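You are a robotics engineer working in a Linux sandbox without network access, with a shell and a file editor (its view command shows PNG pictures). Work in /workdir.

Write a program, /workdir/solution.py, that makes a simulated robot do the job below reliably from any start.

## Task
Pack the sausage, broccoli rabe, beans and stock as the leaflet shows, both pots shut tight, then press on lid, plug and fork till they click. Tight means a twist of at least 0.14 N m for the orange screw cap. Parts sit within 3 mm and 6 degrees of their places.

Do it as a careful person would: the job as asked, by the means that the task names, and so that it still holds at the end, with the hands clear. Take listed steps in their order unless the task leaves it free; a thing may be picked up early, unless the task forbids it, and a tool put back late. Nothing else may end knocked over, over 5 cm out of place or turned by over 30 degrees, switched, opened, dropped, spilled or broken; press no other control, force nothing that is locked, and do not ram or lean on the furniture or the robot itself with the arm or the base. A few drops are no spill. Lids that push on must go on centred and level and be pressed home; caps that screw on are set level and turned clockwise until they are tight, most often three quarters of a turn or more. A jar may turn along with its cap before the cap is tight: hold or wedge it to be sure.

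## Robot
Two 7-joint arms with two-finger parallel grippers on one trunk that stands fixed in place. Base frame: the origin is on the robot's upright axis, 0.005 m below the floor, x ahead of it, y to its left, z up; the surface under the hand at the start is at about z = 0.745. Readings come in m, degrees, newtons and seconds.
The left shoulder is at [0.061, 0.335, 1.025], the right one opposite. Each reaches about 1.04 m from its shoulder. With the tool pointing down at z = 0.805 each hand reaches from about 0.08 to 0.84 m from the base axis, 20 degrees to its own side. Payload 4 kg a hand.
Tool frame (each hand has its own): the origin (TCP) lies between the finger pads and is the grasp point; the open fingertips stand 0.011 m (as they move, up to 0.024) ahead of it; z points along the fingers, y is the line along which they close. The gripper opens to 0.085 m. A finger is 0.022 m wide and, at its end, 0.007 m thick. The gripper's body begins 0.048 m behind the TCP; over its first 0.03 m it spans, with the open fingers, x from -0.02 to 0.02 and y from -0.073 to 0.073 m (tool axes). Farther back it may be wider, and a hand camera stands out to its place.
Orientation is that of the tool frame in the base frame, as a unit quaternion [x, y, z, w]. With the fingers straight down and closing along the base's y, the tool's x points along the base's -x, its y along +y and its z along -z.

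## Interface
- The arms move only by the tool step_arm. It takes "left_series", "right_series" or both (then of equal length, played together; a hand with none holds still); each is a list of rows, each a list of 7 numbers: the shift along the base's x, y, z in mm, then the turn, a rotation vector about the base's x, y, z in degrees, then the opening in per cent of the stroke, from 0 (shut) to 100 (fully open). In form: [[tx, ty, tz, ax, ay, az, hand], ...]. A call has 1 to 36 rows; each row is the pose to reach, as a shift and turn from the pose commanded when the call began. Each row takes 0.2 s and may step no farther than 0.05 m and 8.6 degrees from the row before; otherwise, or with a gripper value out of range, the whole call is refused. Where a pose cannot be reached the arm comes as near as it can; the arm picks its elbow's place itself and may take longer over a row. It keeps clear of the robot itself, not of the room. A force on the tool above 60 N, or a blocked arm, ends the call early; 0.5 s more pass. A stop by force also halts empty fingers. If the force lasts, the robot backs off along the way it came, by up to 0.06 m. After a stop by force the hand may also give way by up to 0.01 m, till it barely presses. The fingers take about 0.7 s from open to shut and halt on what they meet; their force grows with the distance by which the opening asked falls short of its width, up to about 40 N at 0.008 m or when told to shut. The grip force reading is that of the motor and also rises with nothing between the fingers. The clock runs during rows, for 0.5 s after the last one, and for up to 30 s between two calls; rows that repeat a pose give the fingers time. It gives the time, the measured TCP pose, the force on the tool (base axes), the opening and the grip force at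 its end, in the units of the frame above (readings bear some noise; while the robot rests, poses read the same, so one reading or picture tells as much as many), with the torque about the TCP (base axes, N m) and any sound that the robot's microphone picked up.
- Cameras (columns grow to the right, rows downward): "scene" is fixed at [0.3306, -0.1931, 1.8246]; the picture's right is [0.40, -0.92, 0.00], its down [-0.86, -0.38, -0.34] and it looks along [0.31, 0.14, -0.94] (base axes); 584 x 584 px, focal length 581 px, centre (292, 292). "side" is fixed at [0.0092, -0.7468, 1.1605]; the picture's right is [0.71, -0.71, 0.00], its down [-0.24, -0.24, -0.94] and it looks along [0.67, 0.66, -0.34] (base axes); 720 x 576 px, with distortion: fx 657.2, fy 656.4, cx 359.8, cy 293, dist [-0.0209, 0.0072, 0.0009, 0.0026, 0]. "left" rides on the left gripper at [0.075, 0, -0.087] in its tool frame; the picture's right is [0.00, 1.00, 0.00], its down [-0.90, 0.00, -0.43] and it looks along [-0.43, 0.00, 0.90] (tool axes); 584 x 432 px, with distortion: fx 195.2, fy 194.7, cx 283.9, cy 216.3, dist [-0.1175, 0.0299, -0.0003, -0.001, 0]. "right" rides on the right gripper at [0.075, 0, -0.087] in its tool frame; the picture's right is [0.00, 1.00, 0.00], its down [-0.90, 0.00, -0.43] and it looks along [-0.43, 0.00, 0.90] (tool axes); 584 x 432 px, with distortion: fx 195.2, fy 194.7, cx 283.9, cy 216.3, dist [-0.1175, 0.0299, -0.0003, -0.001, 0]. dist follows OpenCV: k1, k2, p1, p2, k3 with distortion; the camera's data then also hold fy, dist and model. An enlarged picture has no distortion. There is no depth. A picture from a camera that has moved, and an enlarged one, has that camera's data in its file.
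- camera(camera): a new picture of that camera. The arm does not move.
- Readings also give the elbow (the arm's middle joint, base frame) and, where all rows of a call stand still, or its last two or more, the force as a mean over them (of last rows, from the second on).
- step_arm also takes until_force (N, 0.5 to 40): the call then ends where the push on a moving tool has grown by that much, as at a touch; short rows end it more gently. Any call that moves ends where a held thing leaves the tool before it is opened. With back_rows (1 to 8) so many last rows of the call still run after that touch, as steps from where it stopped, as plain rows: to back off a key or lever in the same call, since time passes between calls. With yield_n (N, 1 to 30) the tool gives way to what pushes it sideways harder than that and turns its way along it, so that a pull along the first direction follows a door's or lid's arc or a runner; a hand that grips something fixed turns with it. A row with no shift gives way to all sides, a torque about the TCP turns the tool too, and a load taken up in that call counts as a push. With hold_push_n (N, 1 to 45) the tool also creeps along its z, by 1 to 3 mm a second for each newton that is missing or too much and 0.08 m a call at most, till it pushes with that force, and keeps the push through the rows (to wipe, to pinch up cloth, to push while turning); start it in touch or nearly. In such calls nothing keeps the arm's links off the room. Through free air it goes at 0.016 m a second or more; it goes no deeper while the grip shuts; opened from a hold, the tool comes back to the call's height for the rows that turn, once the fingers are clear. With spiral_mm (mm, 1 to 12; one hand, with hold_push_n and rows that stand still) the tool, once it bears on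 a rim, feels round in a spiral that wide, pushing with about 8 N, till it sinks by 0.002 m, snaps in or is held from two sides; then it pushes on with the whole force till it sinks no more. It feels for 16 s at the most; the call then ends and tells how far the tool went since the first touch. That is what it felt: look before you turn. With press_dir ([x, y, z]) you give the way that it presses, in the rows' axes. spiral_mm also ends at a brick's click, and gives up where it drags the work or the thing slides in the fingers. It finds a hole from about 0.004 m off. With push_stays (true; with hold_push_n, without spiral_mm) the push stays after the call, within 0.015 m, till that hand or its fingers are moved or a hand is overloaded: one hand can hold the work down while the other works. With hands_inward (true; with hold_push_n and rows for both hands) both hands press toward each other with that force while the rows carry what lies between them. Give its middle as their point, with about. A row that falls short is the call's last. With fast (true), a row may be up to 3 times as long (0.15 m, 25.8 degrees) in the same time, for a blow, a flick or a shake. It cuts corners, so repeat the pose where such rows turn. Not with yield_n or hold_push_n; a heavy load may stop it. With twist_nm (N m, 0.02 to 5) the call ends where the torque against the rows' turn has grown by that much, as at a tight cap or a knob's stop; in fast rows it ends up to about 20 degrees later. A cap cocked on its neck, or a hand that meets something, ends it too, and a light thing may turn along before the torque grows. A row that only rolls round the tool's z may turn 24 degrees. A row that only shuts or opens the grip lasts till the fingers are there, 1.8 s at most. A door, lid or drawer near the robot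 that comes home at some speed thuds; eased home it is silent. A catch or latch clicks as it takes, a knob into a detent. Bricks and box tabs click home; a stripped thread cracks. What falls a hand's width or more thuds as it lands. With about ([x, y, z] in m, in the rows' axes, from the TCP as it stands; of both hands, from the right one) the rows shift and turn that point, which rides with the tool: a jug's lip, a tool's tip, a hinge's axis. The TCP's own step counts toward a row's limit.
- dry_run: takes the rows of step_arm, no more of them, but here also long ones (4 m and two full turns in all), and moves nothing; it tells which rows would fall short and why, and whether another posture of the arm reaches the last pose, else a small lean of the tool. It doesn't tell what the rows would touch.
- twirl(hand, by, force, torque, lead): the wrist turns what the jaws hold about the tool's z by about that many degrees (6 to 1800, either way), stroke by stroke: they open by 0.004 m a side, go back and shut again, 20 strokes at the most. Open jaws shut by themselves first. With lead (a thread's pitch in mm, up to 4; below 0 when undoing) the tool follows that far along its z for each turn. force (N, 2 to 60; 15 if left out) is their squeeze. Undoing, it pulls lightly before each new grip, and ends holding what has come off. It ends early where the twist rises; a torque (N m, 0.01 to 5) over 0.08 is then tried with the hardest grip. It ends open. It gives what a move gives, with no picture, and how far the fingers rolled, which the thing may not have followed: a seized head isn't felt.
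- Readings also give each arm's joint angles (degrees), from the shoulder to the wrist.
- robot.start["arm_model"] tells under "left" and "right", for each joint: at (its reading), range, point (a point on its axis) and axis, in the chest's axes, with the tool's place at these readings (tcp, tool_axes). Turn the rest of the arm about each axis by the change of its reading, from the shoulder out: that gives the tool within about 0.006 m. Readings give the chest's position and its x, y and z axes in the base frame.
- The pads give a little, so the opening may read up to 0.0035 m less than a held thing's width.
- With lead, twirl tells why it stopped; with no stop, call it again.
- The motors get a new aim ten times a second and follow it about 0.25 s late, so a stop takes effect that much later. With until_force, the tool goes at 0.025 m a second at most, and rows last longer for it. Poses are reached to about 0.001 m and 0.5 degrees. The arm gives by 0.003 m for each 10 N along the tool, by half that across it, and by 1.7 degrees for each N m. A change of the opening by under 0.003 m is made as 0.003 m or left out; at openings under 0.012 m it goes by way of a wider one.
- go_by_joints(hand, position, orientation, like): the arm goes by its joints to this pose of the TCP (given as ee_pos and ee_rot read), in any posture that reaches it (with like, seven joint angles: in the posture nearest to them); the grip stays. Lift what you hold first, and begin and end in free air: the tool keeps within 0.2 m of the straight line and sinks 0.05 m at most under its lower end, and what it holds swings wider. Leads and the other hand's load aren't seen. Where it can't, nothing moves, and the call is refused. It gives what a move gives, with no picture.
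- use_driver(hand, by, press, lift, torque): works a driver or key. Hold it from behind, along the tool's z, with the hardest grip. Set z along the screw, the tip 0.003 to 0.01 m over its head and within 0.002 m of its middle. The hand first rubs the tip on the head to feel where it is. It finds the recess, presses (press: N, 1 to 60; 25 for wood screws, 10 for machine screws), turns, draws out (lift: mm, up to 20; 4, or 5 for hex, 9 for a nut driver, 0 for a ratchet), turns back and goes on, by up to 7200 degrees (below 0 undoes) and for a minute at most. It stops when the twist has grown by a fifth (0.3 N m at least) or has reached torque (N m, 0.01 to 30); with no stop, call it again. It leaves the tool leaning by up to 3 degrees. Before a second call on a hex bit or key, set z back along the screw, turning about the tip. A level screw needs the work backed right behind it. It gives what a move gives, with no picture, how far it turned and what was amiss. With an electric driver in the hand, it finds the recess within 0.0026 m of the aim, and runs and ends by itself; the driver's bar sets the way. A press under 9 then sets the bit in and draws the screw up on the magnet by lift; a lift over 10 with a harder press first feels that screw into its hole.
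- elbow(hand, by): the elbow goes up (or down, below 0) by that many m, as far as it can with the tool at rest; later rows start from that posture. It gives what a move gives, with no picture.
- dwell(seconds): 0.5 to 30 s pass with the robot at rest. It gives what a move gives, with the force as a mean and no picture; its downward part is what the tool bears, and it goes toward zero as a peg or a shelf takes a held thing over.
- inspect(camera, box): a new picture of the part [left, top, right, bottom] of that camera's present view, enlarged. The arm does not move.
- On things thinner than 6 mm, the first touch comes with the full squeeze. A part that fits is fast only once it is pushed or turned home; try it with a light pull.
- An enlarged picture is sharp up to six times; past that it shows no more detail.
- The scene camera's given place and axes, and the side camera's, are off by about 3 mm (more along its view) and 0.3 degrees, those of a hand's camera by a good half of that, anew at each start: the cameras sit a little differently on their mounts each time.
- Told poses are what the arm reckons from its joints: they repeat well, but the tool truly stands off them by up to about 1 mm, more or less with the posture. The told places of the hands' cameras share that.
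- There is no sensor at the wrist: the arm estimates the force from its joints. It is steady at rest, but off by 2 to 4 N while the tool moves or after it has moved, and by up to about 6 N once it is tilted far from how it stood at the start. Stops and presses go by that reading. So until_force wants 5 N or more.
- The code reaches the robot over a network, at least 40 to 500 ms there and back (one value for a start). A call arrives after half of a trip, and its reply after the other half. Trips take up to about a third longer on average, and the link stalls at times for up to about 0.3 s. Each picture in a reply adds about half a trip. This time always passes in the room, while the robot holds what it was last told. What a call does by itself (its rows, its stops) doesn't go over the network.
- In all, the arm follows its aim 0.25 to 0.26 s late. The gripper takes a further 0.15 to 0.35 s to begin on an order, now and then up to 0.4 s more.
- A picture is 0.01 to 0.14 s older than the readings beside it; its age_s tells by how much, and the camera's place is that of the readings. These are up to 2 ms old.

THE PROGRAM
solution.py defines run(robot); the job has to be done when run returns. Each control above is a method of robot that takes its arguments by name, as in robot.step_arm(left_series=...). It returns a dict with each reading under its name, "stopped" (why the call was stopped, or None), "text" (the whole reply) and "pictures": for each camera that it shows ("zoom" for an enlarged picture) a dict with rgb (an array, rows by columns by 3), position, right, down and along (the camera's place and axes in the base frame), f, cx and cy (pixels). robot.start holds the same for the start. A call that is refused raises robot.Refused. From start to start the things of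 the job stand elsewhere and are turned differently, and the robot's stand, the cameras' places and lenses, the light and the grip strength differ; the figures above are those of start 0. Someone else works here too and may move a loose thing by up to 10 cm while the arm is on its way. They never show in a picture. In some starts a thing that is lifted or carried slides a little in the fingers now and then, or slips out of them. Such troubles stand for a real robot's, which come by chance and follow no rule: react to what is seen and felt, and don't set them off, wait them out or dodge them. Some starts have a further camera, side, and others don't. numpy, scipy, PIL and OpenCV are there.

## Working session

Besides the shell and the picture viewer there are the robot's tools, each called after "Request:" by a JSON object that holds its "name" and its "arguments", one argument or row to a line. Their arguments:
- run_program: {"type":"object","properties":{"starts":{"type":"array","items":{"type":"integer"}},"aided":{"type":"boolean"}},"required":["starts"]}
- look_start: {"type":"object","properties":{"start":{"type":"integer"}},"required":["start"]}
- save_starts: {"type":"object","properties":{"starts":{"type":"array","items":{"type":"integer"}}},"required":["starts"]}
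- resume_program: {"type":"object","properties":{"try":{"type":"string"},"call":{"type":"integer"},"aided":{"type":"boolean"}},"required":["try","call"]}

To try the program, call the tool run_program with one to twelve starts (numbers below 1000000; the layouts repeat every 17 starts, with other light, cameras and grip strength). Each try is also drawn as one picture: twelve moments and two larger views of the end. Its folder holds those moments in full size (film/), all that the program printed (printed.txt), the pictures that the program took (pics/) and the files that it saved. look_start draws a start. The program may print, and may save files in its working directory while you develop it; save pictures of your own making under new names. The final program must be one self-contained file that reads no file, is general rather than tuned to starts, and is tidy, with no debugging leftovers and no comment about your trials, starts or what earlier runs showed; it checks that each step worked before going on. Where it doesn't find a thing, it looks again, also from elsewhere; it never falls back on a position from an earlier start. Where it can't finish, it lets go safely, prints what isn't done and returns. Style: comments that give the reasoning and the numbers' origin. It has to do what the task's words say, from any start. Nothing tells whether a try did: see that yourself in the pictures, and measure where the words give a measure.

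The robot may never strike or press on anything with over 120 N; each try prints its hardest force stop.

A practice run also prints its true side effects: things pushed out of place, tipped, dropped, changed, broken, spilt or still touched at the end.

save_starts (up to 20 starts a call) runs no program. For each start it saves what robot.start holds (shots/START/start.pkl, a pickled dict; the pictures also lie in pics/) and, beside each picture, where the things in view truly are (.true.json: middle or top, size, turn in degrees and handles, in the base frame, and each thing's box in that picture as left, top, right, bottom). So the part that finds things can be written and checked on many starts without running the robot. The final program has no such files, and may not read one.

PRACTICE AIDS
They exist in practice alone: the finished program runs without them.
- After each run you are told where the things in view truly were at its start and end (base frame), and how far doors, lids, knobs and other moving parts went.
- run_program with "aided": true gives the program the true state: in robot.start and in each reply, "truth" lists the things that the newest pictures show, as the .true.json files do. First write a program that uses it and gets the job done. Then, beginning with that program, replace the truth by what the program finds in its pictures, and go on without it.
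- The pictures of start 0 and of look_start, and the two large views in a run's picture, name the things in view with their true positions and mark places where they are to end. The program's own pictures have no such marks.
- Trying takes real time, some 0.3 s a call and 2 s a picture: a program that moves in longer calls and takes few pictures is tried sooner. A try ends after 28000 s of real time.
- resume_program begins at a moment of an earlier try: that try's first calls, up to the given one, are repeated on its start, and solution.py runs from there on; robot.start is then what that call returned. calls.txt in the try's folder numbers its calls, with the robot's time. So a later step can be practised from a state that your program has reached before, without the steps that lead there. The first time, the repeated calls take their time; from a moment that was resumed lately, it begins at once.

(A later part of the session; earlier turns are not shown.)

```bash
cd /workdir/src; cat 10_geometry.py 20_parts.py 30_arm.py
```

```text
"""Pack the supper box as its leaflet shows.

Order: dividers, sausages, broccoli rabe, both pots, the pots' lids, then the box lid, plug and
fork. Every part goes the same way: it is found by colour and shape, its outline is fitted in
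close pictures of a hand camera, a grip is planned that suits both its spot and its place, it is
measured again in the fingers, set down by feel, and looked at once the fingers are off it.

Units are millimetres, degrees and newtons. A pose is a 4 x 4 matrix.
"""
import contextlib
import copy
import itertools
import re
from dataclasses import dataclass, replace
from functools import cached_property, lru_cache

import cv2
import numpy as np
from scipy.spatial import KDTree
from scipy.spatial.transform import Rotation


class Setback(Exception):
    """A step did not go as planned; it may be tried again after a fresh look."""


class Miss(Setback):
    """A thing is not where it was thought to be. That does no harm, so it may happen oftener."""


class Defeat(Exception):
    """The job can't be finished."""


# ------------------------------------------------------------------------------------ geometry

inv = np.linalg.inv
norm = np.linalg.norm


def shift(x=0.0, y=0.0, z=0.0):
    pose = np.eye(4)
    pose[:3, 3] = x, y, z
    return pose


def turn(x=0.0, y=0.0, z=0.0):
    """The pose that turns by this rotation vector."""
    pose = np.eye(4)
    pose[:3, :3] = cv2.Rodrigues(np.radians(np.array([x, y, z], float)))[0]
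    return pose


def apply(pose, points):
    return np.asarray(points, float) @ pose[:3, :3].T + pose[:3, 3]


def moved(pose, by):
    """The pose shifted by by[:3] and turned about its own origin by by[3:], in base axes."""
    out = turn(*by[3:]) @ pose
    out[:3, 3] = pose[:3, 3] + by[:3]
    return out


def between(start, end):
    """The shift and turn that take one pose to another: the inverse of moved."""
    spin = Rotation.from_matrix(end[:3, :3] @ start[:3, :3].T).as_rotvec(degrees=True)
    return np.r_[end[:3, 3] - start[:3, 3], spin]


def apart(one, other):
    """The distance between two poses as seen from above."""
    return norm(one[:2, 3] - other[:2, 3])


def wrap(angle, period=360):
    return (angle + period / 2) % period - period / 2


def heading(vector):
    return np.degrees(np.arctan2(vector[..., 1], vector[..., 0]))


def lean(axis):
    """The level rotation vector that tips the vertical onto this axis."""
    across = np.array([-axis[1], axis[0], 0.0])
    return across / max(norm(across), 1e-9) * np.degrees(np.arctan2(norm(across), axis[2]))


def tilt(pose):
    return np.degrees(np.arctan2(norm(pose[:2, 2]), pose[2, 2]))


def levelled(pose):
    return moved(pose, np.r_[0, 0, 0, -lean(pose[:3, 2])])


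def grid(xs, ys, zs):
    return np.array(list(itertools.product(xs, ys, zs)), float)


def rings(*levels, at=(0, 0), count=64):
    """Points round the z axis, one circle for each (radius, height)."""
    angle = np.linspace(0, 2 * np.pi, count, endpoint=False)
    return np.vstack([np.c_[at[0] + radius * np.cos(angle), at[1] + radius * np.sin(angle),
                            np.full(count, height)] for radius, height in levels])


def slab(half_x, half_y, corner, *heights):
    """Points round a rectangle with rounded corners, at each height."""
    circles = rings(*[(corner, height) for height in heights], count=12)
    return np.vstack([circles + [x * (half_x - corner), y * (half_y - corner), 0]
                      for x in (-1, 1) for y in (-1, 1)])


def block(xs, ys, zs, corner=0.0):
    """A solid: middle, half sizes and the radius of its upright edges."""
    ends = np.array([xs, ys, zs], float)
    return np.r_[ends.mean(1), np.ptp(ends, axis=1) / 2, corner]


def drum(radius, zs, at=(0, 0)):
    return block(at[0] + np.array([-radius, radius]), at[1] + np.array([-radius, radius]), zs,
                 radius)


def distance(points, solids):
    """From each point to the nearest of the solids; below zero inside one."""
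    solids = np.asarray(solids)
    corner = solids[:, 6]
    beyond = np.abs(points[:, None] - solids[:, :3]) - solids[:, 3:6]

    def joined(a, b):
        return np.hypot(np.maximum(a, 0), np.maximum(b, 0)) + np.minimum(np.maximum(a, b), 0)

    level = joined(beyond[..., 0] + corner, beyond[..., 1] + corner) - corner
    return joined(level, beyond[..., 2]).min(1)
# --------------------------------------------------------------------------------------- parts

@dataclass(frozen=True)
class Colour:
    """A wedge in the plane of log(red / green) and log(blue / green). Shade and gloss move a
    colour along the ray from grey, so the wedge lies on that ray. Light is log(green) against
    the table's. The figures are read off pictures of the parts."""
    hue: float
    strength: tuple
    light: tuple = (-9, 9)
    spread: float = 0.1
    gloss: float = 0.0      # how much paler it may be where a lamp is mirrored in it
    aside: float = 0.0      # how far the ray passes grey by, as when one channel saturates
    redder: float = 0.0     # how much redder it may be than it shows where the red is burnt out

    def match(self, tones):
        cos, sin = np.cos(np.radians(self.hue)), np.sin(np.radians(self.hue))
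        along = tones[..., 0] * cos + tones[..., 1] * sin
        across = tones[..., 1] * cos - tones[..., 0] * sin - self.aside
        across = np.abs(across + np.clip(-across, 0, self.redder * tones[..., 3]))
        width = 0.05 + self.spread * np.abs(along)
        palest = self.strength[0] - self.gloss * np.clip(tones[..., 2] * 4 - 1.2, 0, 1)
        inside = np.minimum.reduce([along - palest, self.strength[1] - along,
                                    width - across]) / (0.8 * width)
        lit = np.minimum(tones[..., 2] - self.light[0], self.light[1] - tones[..., 2]) / 0.3
        return np.float32(np.clip(0.5 + np.minimum(inside, lit), 0, 1))


BLUE = Colour(146, (0.065, 0.24))
CREAM = Colour(297, (0.02, 0.28), (-0.8, 9))
PAPER = Colour(300, (0.02, 0.17), (-0.5, 9))
WOOD = Colour(303, (0.28, 0.85), (-0.45, 9))
TEAL = Colour(183, (0.22, 1.3), spread=0.25)
BROWN = Colour(321, (0.32, 0.85), (-1.4, 0.2))
LEAF = Colour(250, (0.19, 2.0), (-9, 0.35), spread=0.27)
BEIGE = Colour(296, (0.15, 0.45), (-0.7, 9))
YELLOW = Colour(282, (0.30, 1.6), gloss=0.16, aside=0.06, redder=0.13)
GLARE = Colour(285, (-0.15, 0.4), (0.35, 9), spread=0.5, aside=-0.03)
GREEN = Colour(237, (0.30, 1.3))
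ORANGE = Colour(284, (0.48, 1.8), spread=0.08, aside=0.38, redder=0.18)
RED = Colour(352, (0.45, 1.6), spread=0.15)
GREY = Colour(146, (-0.06, 0.06), (-9, -0.1))
DARK = Colour(300, (-1, 1), (-9, -0.1), spread=2)


@dataclass(frozen=True, eq=False)
class Edge:
    """The outline of some convex pieces taken together. The colour lies inside it, or round it
    for a 'window'. A 'rim' is brighter than what lies outside it. A 'line' is brighter than both
    sides, and a 'crease' is any change; these are too faint to get near by. A 'face' is a crease
    round a disc that shows only from the side from which its points run anticlockwise. A 'patch'
    has edges of its own inside, so only its colour tells where it ends."""
    colour: Colour
    pieces: list
    sort: str = "body"

    def faces(self, eye):
        a, b, c = self.pieces[0][:3]
        return self.sort != "face" or np.cross(b - a, c - b) @ (eye - a) > 0


FAINT = ("line", "crease", "face")


@dataclass(frozen=True, eq=False)
class Kind:
    """A sort of thing, with its origin under its middle. All sizes are measured in pictures."""
    name: str
    edges: list
    solids: list
    period: int = 0         # the turn after which it looks the same again; 0 if it is round
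    rough: float = 0.2      # how far its outline may stray from the model
    marks: list = None      # edges that tell its two ends apart
    tips: tuple = (1, 1)    # whether its outline shows a tilt about its length, and its width
    whole: list = None      # its edges in full, for when it may lie anyhow
    upright: "Kind" = None  # for a part that has fallen over: the part,
    rest: np.ndarray = None     # and its pose as it lies

    @cached_property
    def points(self):
        return np.vstack([piece for edge in self.edges for piece in edge.pieces])

    @cached_property
    def shell(self):
        """Points all round the solids, no more than some 15 mm apart."""
        points = []
        for x, y, z, half_x, half_y, half_z, corner in self.solids[:5]:
            loop = cv2.convexHull(np.float32(slab(half_x, half_y, corner, 0)[:, :2]))[:, 0]
            for a, b in zip(loop, np.roll(loop, -1, axis=0)):
                for at in np.linspace(a, b, int(norm(b - a) / 15) + 1, endpoint=False):
                    points += [(x + at[0], y + at[1], z + up * half_z) for up in (-1, 1)]
        return np.array(points)

    @cached_property
    def bounds(self):
        solids = np.array(self.solids)
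        return (solids[:, :3] - solids[:, 3:6]).min(0), (solids[:, :3] + solids[:, 3:6]).max(0)

    @property
    def height(self):
        return self.bounds[1][2]

    @property
    def part(self):
        return self.upright or self

    def fallen(self, rest, period, tips=(0, 1)):
        laid = [Edge(edge.colour, [apply(rest, piece) for piece in edge.pieces], edge.sort)
                for edge in self.whole or self.edges]
        x, y, z = np.sort(apply(rest, self.shell), axis=0)[[0, -1]].T
        solid = block(x, y, (0, z[1]), 0 if period else x[1])
        return Kind(self.name, laid, [solid], period, self.rough, None, tips, None, self, rest)


@dataclass(eq=False)
class Thing:
    kind: Kind
    pose: np.ndarray
    odd: bool = False       # it may lie anyhow, so it has to be looked at from two sides
    examined: bool = False  # and that has been done
    clicked: bool = False
    jammed: bool = False    # it was pressed and did not click, so it has to be set anew
    corrections: int = 0    # how often it was to be set right in its place
    home: np.ndarray = None     # where it stood before the robot moved it out of the way


def capsule(radius, half_length):
    levels = [(radius * np.cos(angle), end * (half_length - radius + radius * np.sin(angle)))
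              for end in (-1, 1) for angle in np.radians([0, 20, 40, 60, 80])]
    return apply(turn(y=90), rings(*levels, count=24))


# The box's x points to its pot end and its y to the bean side; the lid's axes are the same.
LANES = (-54, 0, 54)
SLOTS = (-14.9, 52.6)
BEAN_RING, STOCK_RING, VENT = (88.8, 40), (88.8, -42), (-70, 45)
FLOOR, RIM, LID_TOP = 4.0, 56.0, 60.7

WALLS = ([block((-126, 126), (y * 85.2, y * 88), (0, RIM)) for y in (-1, 1)]
         + [block((x * 123.2, x * 126), (-88, 88), (0, RIM)) for x in (-1, 1)])
FITTINGS = ([block((-106, -34), (lane + y * 14.3, lane + y * 16.7), (0, 13))
             for lane in LANES for y in (-1, 1)]
            + [block((-8.5, 46.5), (y * 25.8, y * 28.2), (0, 13)) for y in (-1, 1)]
            + [block((x - 6.5, x + 6.5), (y * 79, y * 86), (0, 49)) for x in SLOTS for y in (-1, 1)]
            + [drum(28.4, (0, 11.3), BEAN_RING), drum(25, (0, 11.3), STOCK_RING)])

BOX = Kind("box",
           [Edge(CREAM, [slab(125.7, 87.7, 4, 4, 55.7)], "rim")],
           [block((-126, 126), (-88, 88), (0, FLOOR))] + WALLS + FITTINGS, 360,
           marks=[Edge(CREAM, [rings((28.4, 11.3), at=BEAN_RING),
                               rings((25, 11.3), at=STOCK_RING)], "rim")])
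DIVIDER = Kind("divider",       # its corners are cut off
               [Edge(TEAL, [np.vstack([slab(84, 2, 0.8, 4, 42), slab(80.5, 2, 0.8, 0.5, 45.5)])])],
               [block((-84, 84), (-2, 2), (0, 46))], 180, tips=(0, 1))
SAUSAGE = Kind("sausage", [Edge(BROWN, [capsule(13.1, 47.8) + [0, 0, 12.5]])],
               [block((-47, 47), (-12, 12), (0, 25), 10)], 180, 0.6, tips=(0, 1))
STEMS = ((18.7, 4.8), (19.9, 13.6), (17.6, 23.4))
BUNDLE = Kind("broccoli rabe", [Edge(LEAF, [rings(*STEMS)], "patch")],
              [drum(20, (0, 28))], rough=0.8, tips=(0, 0),
              whole=[Edge(LEAF, [rings((13, 0), *STEMS, (11, 28))], "patch")])
# The pots are clear: what shows is their filling, and the bean pot's rim as a faint line.
BEANS = Kind("bean pot",
             [Edge(BEIGE, [rings((24, 0.7), (23.3, 29.1))]),
              Edge(BEIGE, [rings((25, 36))], "line")],
             [drum(25.5, (0, 36))], rough=0.3)
FILLING = rings((20.4, 1), (20.4, 29))
STOCK = Kind("stock pot", [Edge(YELLOW, [rings((20.2, 28.8))], "patch")],
             [drum(21, (0, 30)), drum(17.3, (30, 44))], rough=0.4,
             whole=[Edge(YELLOW, [FILLING]),
                    Edge(YELLOW, [FILLING, rings((17.3, 30), (17.3, 44))], "crease")])
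# A lamp mirrored in the stock may bleach it to white in the scene picture.
BLEACHED_STOCK = replace(STOCK, edges=[replace(STOCK.edges[0], colour=GLARE)])


def pot_lid(name, colour, radius, hollow, *levels):
    """Its outline hardly changes with a tilt; that shows in where its top or its hollow lies."""
    body = Edge(colour, [rings(*levels)])
    faces = [Edge(colour, [face], "face") for face in (rings(levels[-1]), rings((hollow, 0))[::-1])]
    return Kind(name, [body], [drum(radius, (0, 15))], whole=[body, *faces])


POT_LID = pot_lid("green lid", GREEN, 28.5, 25.6, (28.4, 0), (28.4, 13.2), (26.6, 15))
CAP = pot_lid("orange cap", ORANGE, 21, 17.8, (21, 0.6), (21.3, 9), (19.9, 14.8))
# The ring round the lid's vent tells the lid's ends apart, and shows where the plug has to go.
VENT_RING = Kind("vent",
                 [Edge(Colour(175, (0.15, 1.3), spread=0.3), [rings((8.8, 12.7), at=VENT)])], [])
LID = Kind("box lid",
           [Edge(TEAL, [slab(129.3, 91.3, 2, 0, 10.5)]),
            Edge(TEAL, [slab(118.5, 80.5, 0.1, 12.7)], "window")],
           [block((-130, 130), (-92, 92), (0, 12.7)), block((-40, 40), (-7, 7), (0, 34))]
           + [block((x - 4, x + 4), (y - 2, y + 2), (0, 24))        # the fork's clips
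              for x in (-40, 20) for y in (-43, -61)],
           360, marks=VENT_RING.edges)
PLUG = Kind("plug",
            [Edge(RED, [rings((8.9, 3.5), (8.9, 7.5)), rings((6.9, 8), (6.9, 17.1), (5, 20))],
                  "patch")],
            [drum(9, (0, 20))])
FORK = Kind("fork",
            [Edge(GREY, [grid((-69.8, 24), (-6.7, 6.7), (1.5, 11)),
                         grid((23.9, 69.7), (-10.7, 10.7), (5.5, 7.5))])],
            [block((-70, 22), (-7, 7), (0, 13)), block((22, 70), (-11, 11), (0, 8))],
            360, 0.3, tips=(0, 1))
# The rack is a plate with two pairs of rails. From afar it is known by the dividers in it.
IN_RACK = (shift(0, -20, 5), shift(0, 20, 5))
RACK = Kind("rack",
            [Edge(WOOD, [slab(50, 31.5, 0.5, 0, 5)]
                  + [apply(slot, slab(50, 8, 0.5, 0, 15)) for slot in IN_RACK])],
            [block((-51, 51), (-32, 32), (0, 5))]
            + [block((-51, 51), (y - 8, y + 8), (0, 20)) for y in (-20, 20)], 180, 0.4)
FULL_RACK = Kind("rack", [Edge(TEAL, [apply(slot, DIVIDER.points) for slot in IN_RACK])],
                 RACK.solids, 180)
< truncated lines 349-416 >
...77), 20, feel=9)],
    FALLEN[FORK]: [Hold(6, 2, 0, 16, (38,))],
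    INVERTED[FORK]: [Hold(2.5, 21, 0, 28, (35,))],
    INVERTED[BUNDLE]: [Hold(10, 37.5, 35, 42)],
    INVERTED[BEANS]: [Hold(22, 48.5, 44, 55)],
    INVERTED[STOCK]: [Hold(30, 41.5, 36, 47)],
    # Where the jaws have no room round a pot's lid, they take it by its wall or by its faces.
    INVERTED[POT_LID]: [Hold(3, 57, 52, 61), Hold(6, 4, 0, 14, aside=26, cost=15)],
    INVERTED[CAP]: [Hold(3, 41.5, 35, 46), Hold(6, 5, 0, 14, aside=17.5, cost=15)],
    FALLEN[POT_LID]: [Hold(13.5, 57, 52, 61, (6,)), Hold(44, 14.5, 9, 24, angle=90, cost=15)],
    FALLEN[CAP]: [Hold(6, 41.5, 35, 46, (6,)), Hold(29, 14.5, 9, 24, angle=90, cost=15)],
    FALLEN[BUNDLE]: [Hold(9, 37.5, 35, 42, (4,)), Hold(13, 28, 26, 36, angle=90, cost=15)],
    FALLEN[BEANS]: [Hold(13, 49.5, 45, 55, (7,))],
    FALLEN[STOCK]: [Hold(9, 41.5, 36, 47, (4,))],
    FALLEN[PLUG]: [Hold(1.6, 14, 0, 22, (8,)), Hold(2.5, 20, 0, 28, angle=90, cost=15)],
}


@dataclass(frozen=True, eq=False)
class Place:
    """Where a part ends, in the box's axes."""
    kind: Kind
    pose: np.ndarray
    proud: float = 3.0      # how much higher it may stand once it has entered its seat
    push: float = 0.0       # the first push on a part that clicks home


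# The leaflet's steps in their order. Within a step the order is free.
STEPS = [
    [Place(DIVIDER, shift(x, 0, FLOOR) @ turn(z=90)) for x in SLOTS],
    [Place(SAUSAGE, shift(-70, lane, FLOOR)) for lane in LANES],
    [Place(BUNDLE, shift(18.8, lane, FLOOR)) for lane in LANES],
    [Place(BEANS, shift(*BEAN_RING, FLOOR)), Place(STOCK, shift(*STOCK_RING, FLOOR))],
    [Place(POT_LID, shift(*BEAN_RING, 30), 4.5, 18), Place(CAP, shift(*STOCK_RING, 37.5), 6.5)],
    [Place(LID, shift(z=LID_TOP - 12.7), 2.7, 30)],
    [Place(PLUG, shift(*VENT, LID_TOP - 3.5), 2.5, 20)],
    [Place(FORK, shift(10, -52, LID_TOP), 6.0, 22)],
]
PLACES = [place for step in STEPS for place in step]

# From close by a camera often sees only the box's long sides; the dividers then fix the rest.
DIVIDED_BOX = Kind("box", BOX.edges + [Edge(TEAL, [apply(place.pose, DIVIDER.points)])
                                       for place in STEPS[0]], BOX.solids, 360)

HOVER = 60.0        # the hand looks at a part, and comes down on it, from this far above
CAP_START = 40.0    # the cap's first turn, in the jaws; there is no room for them to go round
ON_CAP = 18.0       # the opening at which both fingertips stand on the cap's top
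STRAY = 45.0        # how far the box may end from where it stood; the task allows 50
NEAR_ENOUGH = 0.7   # share of the allowed offset; the rest is for the error in measuring it
TIGHT = 0.16        # N m; the task asks for 0.14
# ---------------------------------------------------------------------------------------- arms

DOWN = turn(x=180)          # fingers straight down, camera toward +x
STROKE = 85.0
PAD_HALF = 11.0             # half a finger's width
PAD_THICK = 7.5
WRIST = 309.6               # from the wrist's centre to the TCP, by the arm model
SPAN = (252.0, 729.0)       # shoulder to wrist with the elbow just inside its range of 2..145
TWIST_LIMIT = 160.0         # the last joint stops at 175
BEND_LIMIT = 108.0          # the wrist bends to 117
UPPER_ARM, FOREARM = 420.8, 314.3


def tip_ahead(gap):
    """How far the fingertips stand ahead of the TCP: they swing on 57.5 mm links, from 11 mm
    when open to 24 mm when shut."""
    return np.sqrt(57.5 ** 2 - (gap / 2 - 5.7) ** 2) - 33.0


def hand_pieces(gap):
    """The corners of the gripper's convex pieces in the tool frame, as its camera shows them:
    a pad, its narrower back, and the knuckle that flares out from 38 mm above the tip."""
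    tip, inner = tip_ahead(gap), gap / 2
    finger = [grid((-PAD_HALF, PAD_HALF), (inner, inner + PAD_THICK), (tip, tip - 37.5)),
              grid((-7.5, 7.5), (inner + PAD_THICK, inner + 13.3), (tip - 6.5, tip - 38)),
              np.vstack([grid((-13.5, 13.5), (inner + 2, inner + 13.3), [tip - 38]),
                         grid((-13.5, 13.5), (inner + 2, inner + 31.5), [tip - 48])]),
              np.vstack([grid((-20, 20), (inner + 2, inner + 31.5), [tip - 48]),
                         grid((-20, 20), (5, max(63, inner + 31.5)), [-80])])]
    return finger + [piece * [1, -1, 1] for piece in finger] + [
        grid((-20, 20), (-40, 40), (-48, -80))]


@lru_cache(maxsize=None)
def hand_points(gap):
    """Points on the hand for clearance checks: close enough on the fingers that no rib of the
    box fits between two of them, sparser on the palm, the wrist and the camera."""
    points = []
    for piece in hand_pieces(gap):
        for a, b in itertools.combinations(range(8), 2):
            if a ^ b in (1, 2, 4):
                low = min(piece[a, 2], piece[b, 2]) > tip_ahead(gap) - 49
                count = int(norm(piece[a] - piece[b]) / (3.5 if low else 12)) + 2
                points.append(np.linspace(piece[a], piece[b], count))
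    camera = grid((-23, 0, 23), (-23, 0, 23), (2, -26))
    points += [rings((40, -78), (48, -130), (48, -190), (48, -250), count=10),
               apply(shift(75, 0, -87) @ turn(y=-25.5), camera)]
    return np.unique(np.vstack(points).round(2), axis=0)


class Arm:
    """One arm. It keeps the commanded pose, because rows count from that and not from the
    measured one."""

    def __init__(self, robot, side):
        self.robot, self.side = robot, side
        self.reading = robot.start
        self.aim, self.opening = self.pose, min(self.gap, STROKE)
        self.clicks = 0
        self.hold = None        # how the jaws last shut on a part
        self.outward = outward = 1 if side == "left" else -1
        self.shoulder = np.array([60.0, 330.0 * outward, 1024.7])
        # Beside the trunk the arm hides nothing of the table from the scene camera.
        self.home = shift(250, 650 * outward, 1000) @ turn(z=60 * outward) @ DOWN

    def read(self, name):
        return np.array(self.reading[f"{self.side}_{name}"], float)

    @property
    def pose(self):
        pose = shift(*self.read("ee_pos") * 1000)
        pose[:3, :3] = Rotation.from_quat(self.read("ee_rot")).as_matrix()
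        return pose

    @property
    def gap(self):
        return float(self.read("finger_gap")) * 1000

    @property
    def force(self):
        return self.read("wrist_force")

    def twist(self, poses):
        """The tool's turn against the line from the shoulder: near enough the last joint's."""
        yaw = np.arctan2(poses[..., 1, 0] + poses[..., 0, 1], poses[..., 0, 0] - poses[..., 1, 1])
        return wrap(np.degrees(yaw) - heading(poses[..., :3, 3] - self.shoulder))

    def polar(self, pose):
        """Azimuth, radius and height about the shoulder, then the tool's lean and twist."""
        offset = pose[:2, 3] - self.shoulder[:2]
        tipped = lean(apply(turn(z=-heading(offset)), -pose[:3, 2]))
        return np.r_[heading(offset), norm(offset), pose[2, 3], tipped[:2], self.twist(pose)]

    def from_polar(self, azimuth, radius, height, lean_x, lean_y, twist):
        return (shift(*self.shoulder[:2]) @ turn(z=azimuth) @ shift(radius, 0, height)
                @ turn(lean_x, lean_y) @ turn(z=twist) @ DOWN)

    def wrist(self, poses):
        return poses[..., :3, 3] - WRIST * poses[..., :3, 2] - self.shoulder

    def reaches(self, poses, rise=0.0, spare=0.0):
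        """Whether each pose, and the one that much above it, can be had with the elbow up."""
        wrist = self.wrist(poses)
        spans = norm([wrist, wrist + [0, 0, rise]], axis=-1)
        span = np.clip(spans[0], *SPAN)[..., None]
        along = wrist / span
        up = np.array([0, 0, 1.0]) - along[..., 2:] * along
        cos = (FOREARM ** 2 + span ** 2 - UPPER_ARM ** 2) / (2 * FOREARM * span)
        forearm = cos * along - np.sqrt(1 - cos ** 2) * up / norm(up, axis=-1, keepdims=True)
        return (((spans > SPAN[0] + spare) & (spans < SPAN[1] - spare)).all(0)
                & ((forearm * poses[..., :3, 2]).sum(-1) > np.cos(np.radians(BEND_LIMIT)))
                & (np.abs(self.twist(poses)) < TWIST_LIMIT - spare))

    def within_reach(self, pose):
        """The pose, drawn level toward the shoulder or away from it as far as the arm needs."""
        wrist = self.wrist(pose)
        span = np.clip(norm(wrist), SPAN[0] + 2, SPAN[1] - 2)
        level = np.sqrt(span ** 2 - wrist[2] ** 2)
        return shift(*wrist[:2] * (level / norm(wrist[:2]) - 1)) @ pose

    def follow(self, poses, **guards):
        """Goes through the poses, one row each. False if it was stopped on the way."""
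        for first in range(0, len(poses), 24):      # keeps a call's turn under half a circle
            some = poses[first:first + 24]
            rows = [[*map(float, between(self.aim, pose)), float(self.opening / STROKE * 100)]
                    for pose in some]
            self.reading = self.robot.step_arm(**{f"{self.side}_series": rows}, **guards)
            text = self.reading["text"]
            self.clicks += bool(re.search("^heard.*(snap|click)", text, re.MULTILINE))
            if self.reading["stopped"] or "out of reach" in text:
                self.aim = self.pose
                return False
            self.aim = some[-1]
        return True

    def towards(self, goal, step):
        way = between(self.aim, goal)
        count = int(max(norm(way[:3]) / step, norm(way[3:]) / 7)) + 1
        return [moved(self.aim, way * (row + 1) / count) for row in range(count)]

    def line(self, goal, step=15.0, rest=1, **guards):
        """Goes straight to the goal and rests there for some rows, as the arm follows late."""
        return self.follow(self.towards(goal, step) + [goal] * rest, **guards)

    def route(self, goal, height, inward=0.0):
        """Poses up to the height, round the shoulder and down to the goal, bowed inward by that
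        much. Going by azimuth and twist keeps the last joint off its stop; starting and ending
        softly keeps open pots calm."""
        start, end = self.polar(self.aim), self.polar(goal)
        if abs(start[5]) > 140 and start[5] * self.outward * self.read("joint angles")[6] > 0:
            start[5] -= 360 * np.sign(start[5])     # the joint is wound the other way round
        corners = np.array([start, start, end, end])
        corners[1:3, 2] = np.maximum(corners[1:3, 2], height)
        poses = []
        for a, b, bow in zip(corners, corners[1:], (0, inward, 0)):
            way = b - a
            length = norm([np.radians(way[0]) * max(a[1], b[1]), abs(way[1]) + np.pi * bow, way[2]])
            angle = abs(way[0] + way[5]) + norm(way[3:5]) + abs(way[0]) * np.radians(
                max(norm(a[3:5]), norm(b[3:5])))
            if length > 0.5 or angle > 0.2:
                speed = np.convolve(np.ones(int(max(length / 40, angle / 6.5)) + 1), np.ones(3))
                for share in np.cumsum(speed) / speed.sum():
                    polar = a + way * share
                    polar[1] -= bow * np.sin(np.pi * share)
                    poses.append(self.within_reach(self.from_polar(*polar)))
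        return poses + [goal] * 2

    def lower(self, goal, slow):
        """Straight down to the goal or to a touch, the last stretch at 7 mm a second so that the
        touch is gentle. 6 N is just above what the force reading strays by."""
        slow = np.clip(self.aim[2, 3] - goal[2, 3], 0, slow)
        poses = [shift(z=height) @ goal for height in np.arange(0, slow, 1.4)[::-1]]
        return self.follow(self.towards(shift(z=slow) @ goal, 5) + poses + [goal], until_force=6.0)

    def rise(self, by):
        return self.line(self.within_reach(shift(z=by) @ self.aim))

    def loaded(self, force):
        """The aim that makes the tool, now just touching, push down with about that force.
        The arm gives by 1 mm for each newton at 870 mm from the shoulder and less nearer in. It
        also gives outward; aiming a third as far inward keeps the box from sliding."""
        azimuth, radius = self.polar(self.aim)[:2]
        depth = force * radius / 870
        return shift(*apply(turn(z=azimuth), [-0.33 * depth, 0, -depth])) @ self.aim

    def push(self, force):
        """Pushes what the jaws hold down, then eases off where it has got to."""
        start = self.aim
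        self.line(self.loaded(force), step=4)
        self.line(shift(z=min(self.pose[2, 3] - start[2, 3], 0)) @ start, step=8)

    def press(self, force):
        """One push, too short for the arm to take itself for blocked, and back to a bare touch."""
        start, way = self.aim, between(self.aim, self.loaded(force))
        shares = (0.15, 0.35, 0.55, 0.8, 1, 1, 0.6, 0.3, 0.1, 0)
        if not self.follow([moved(start, way * share) for share in shares]):
            self.line(start)

    def jaws(self, gap):
        """Sets the opening and waits for the fingers, which may begin up to 0.75 s late."""
        gap = min(gap, STROKE)
        if abs(gap - self.opening) < 0.1:
            return
        self.opening = gap
        self.follow([self.aim] * 3)
        for _ in range(4):
            before = self.gap
            if abs(before - gap) < 1 and self.read("gripper_force") < 3:
                break
            self.follow([self.aim])
            if abs(self.gap - before) < 0.4:
                break

    def grip(self, hold):
        """Shuts the jaws on a part no harder than it needs: a bundle is up to 4 mm narrower one
        way than another. The jaws make no step under 3 mm, so each new try starts from open."""
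        self.hold = hold
        for tighter in (0, 1.3, 2.6) if hold.squeeze else (0,):
            if tighter:
                self.jaws(hold.free)
            self.jaws(hold.squeeze - tighter)
            if self.read("gripper_force") > 4.6:
                break
        if not self.holds():
            self.jaws(hold.free)
        return self.holds()

    def holds(self):
        return (max(0.87 * self.hold.width - 1.5, 0.6) < self.gap < self.hold.width + 5.5
                and self.read("gripper_force") > 2)

    def raise_elbow(self):
        """Turning the tool lets the elbow sink sideways; the reach checks assume it is up."""
        if abs(self.read("joint angles")[2]) > 20 and apart(self.aim, self.home) > 20:
            self.reading = self.robot.elbow(hand=self.side, by=0.3)

    def unwind(self):
        """At home: back to the plain posture, shoulder forward and elbow up, if there is a way.
        A move by the joints swings the hand about, so it is made nowhere else."""
        with contextlib.suppress(self.robot.Refused):
            self.reading = self.robot.go_by_joints(
                hand=self.side, position=(self.home[:3, 3] / 1000).tolist(),
                orientation=Rotation.from_matrix(self.home[:3, :3]).as_quat().tolist(),
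                like=[-60.0 * self.outward, 11.0, 0.0, 103.0, 0.0, 66.0, 0.0])
            self.aim = self.pose if self.reading["stopped"] else self.home
```

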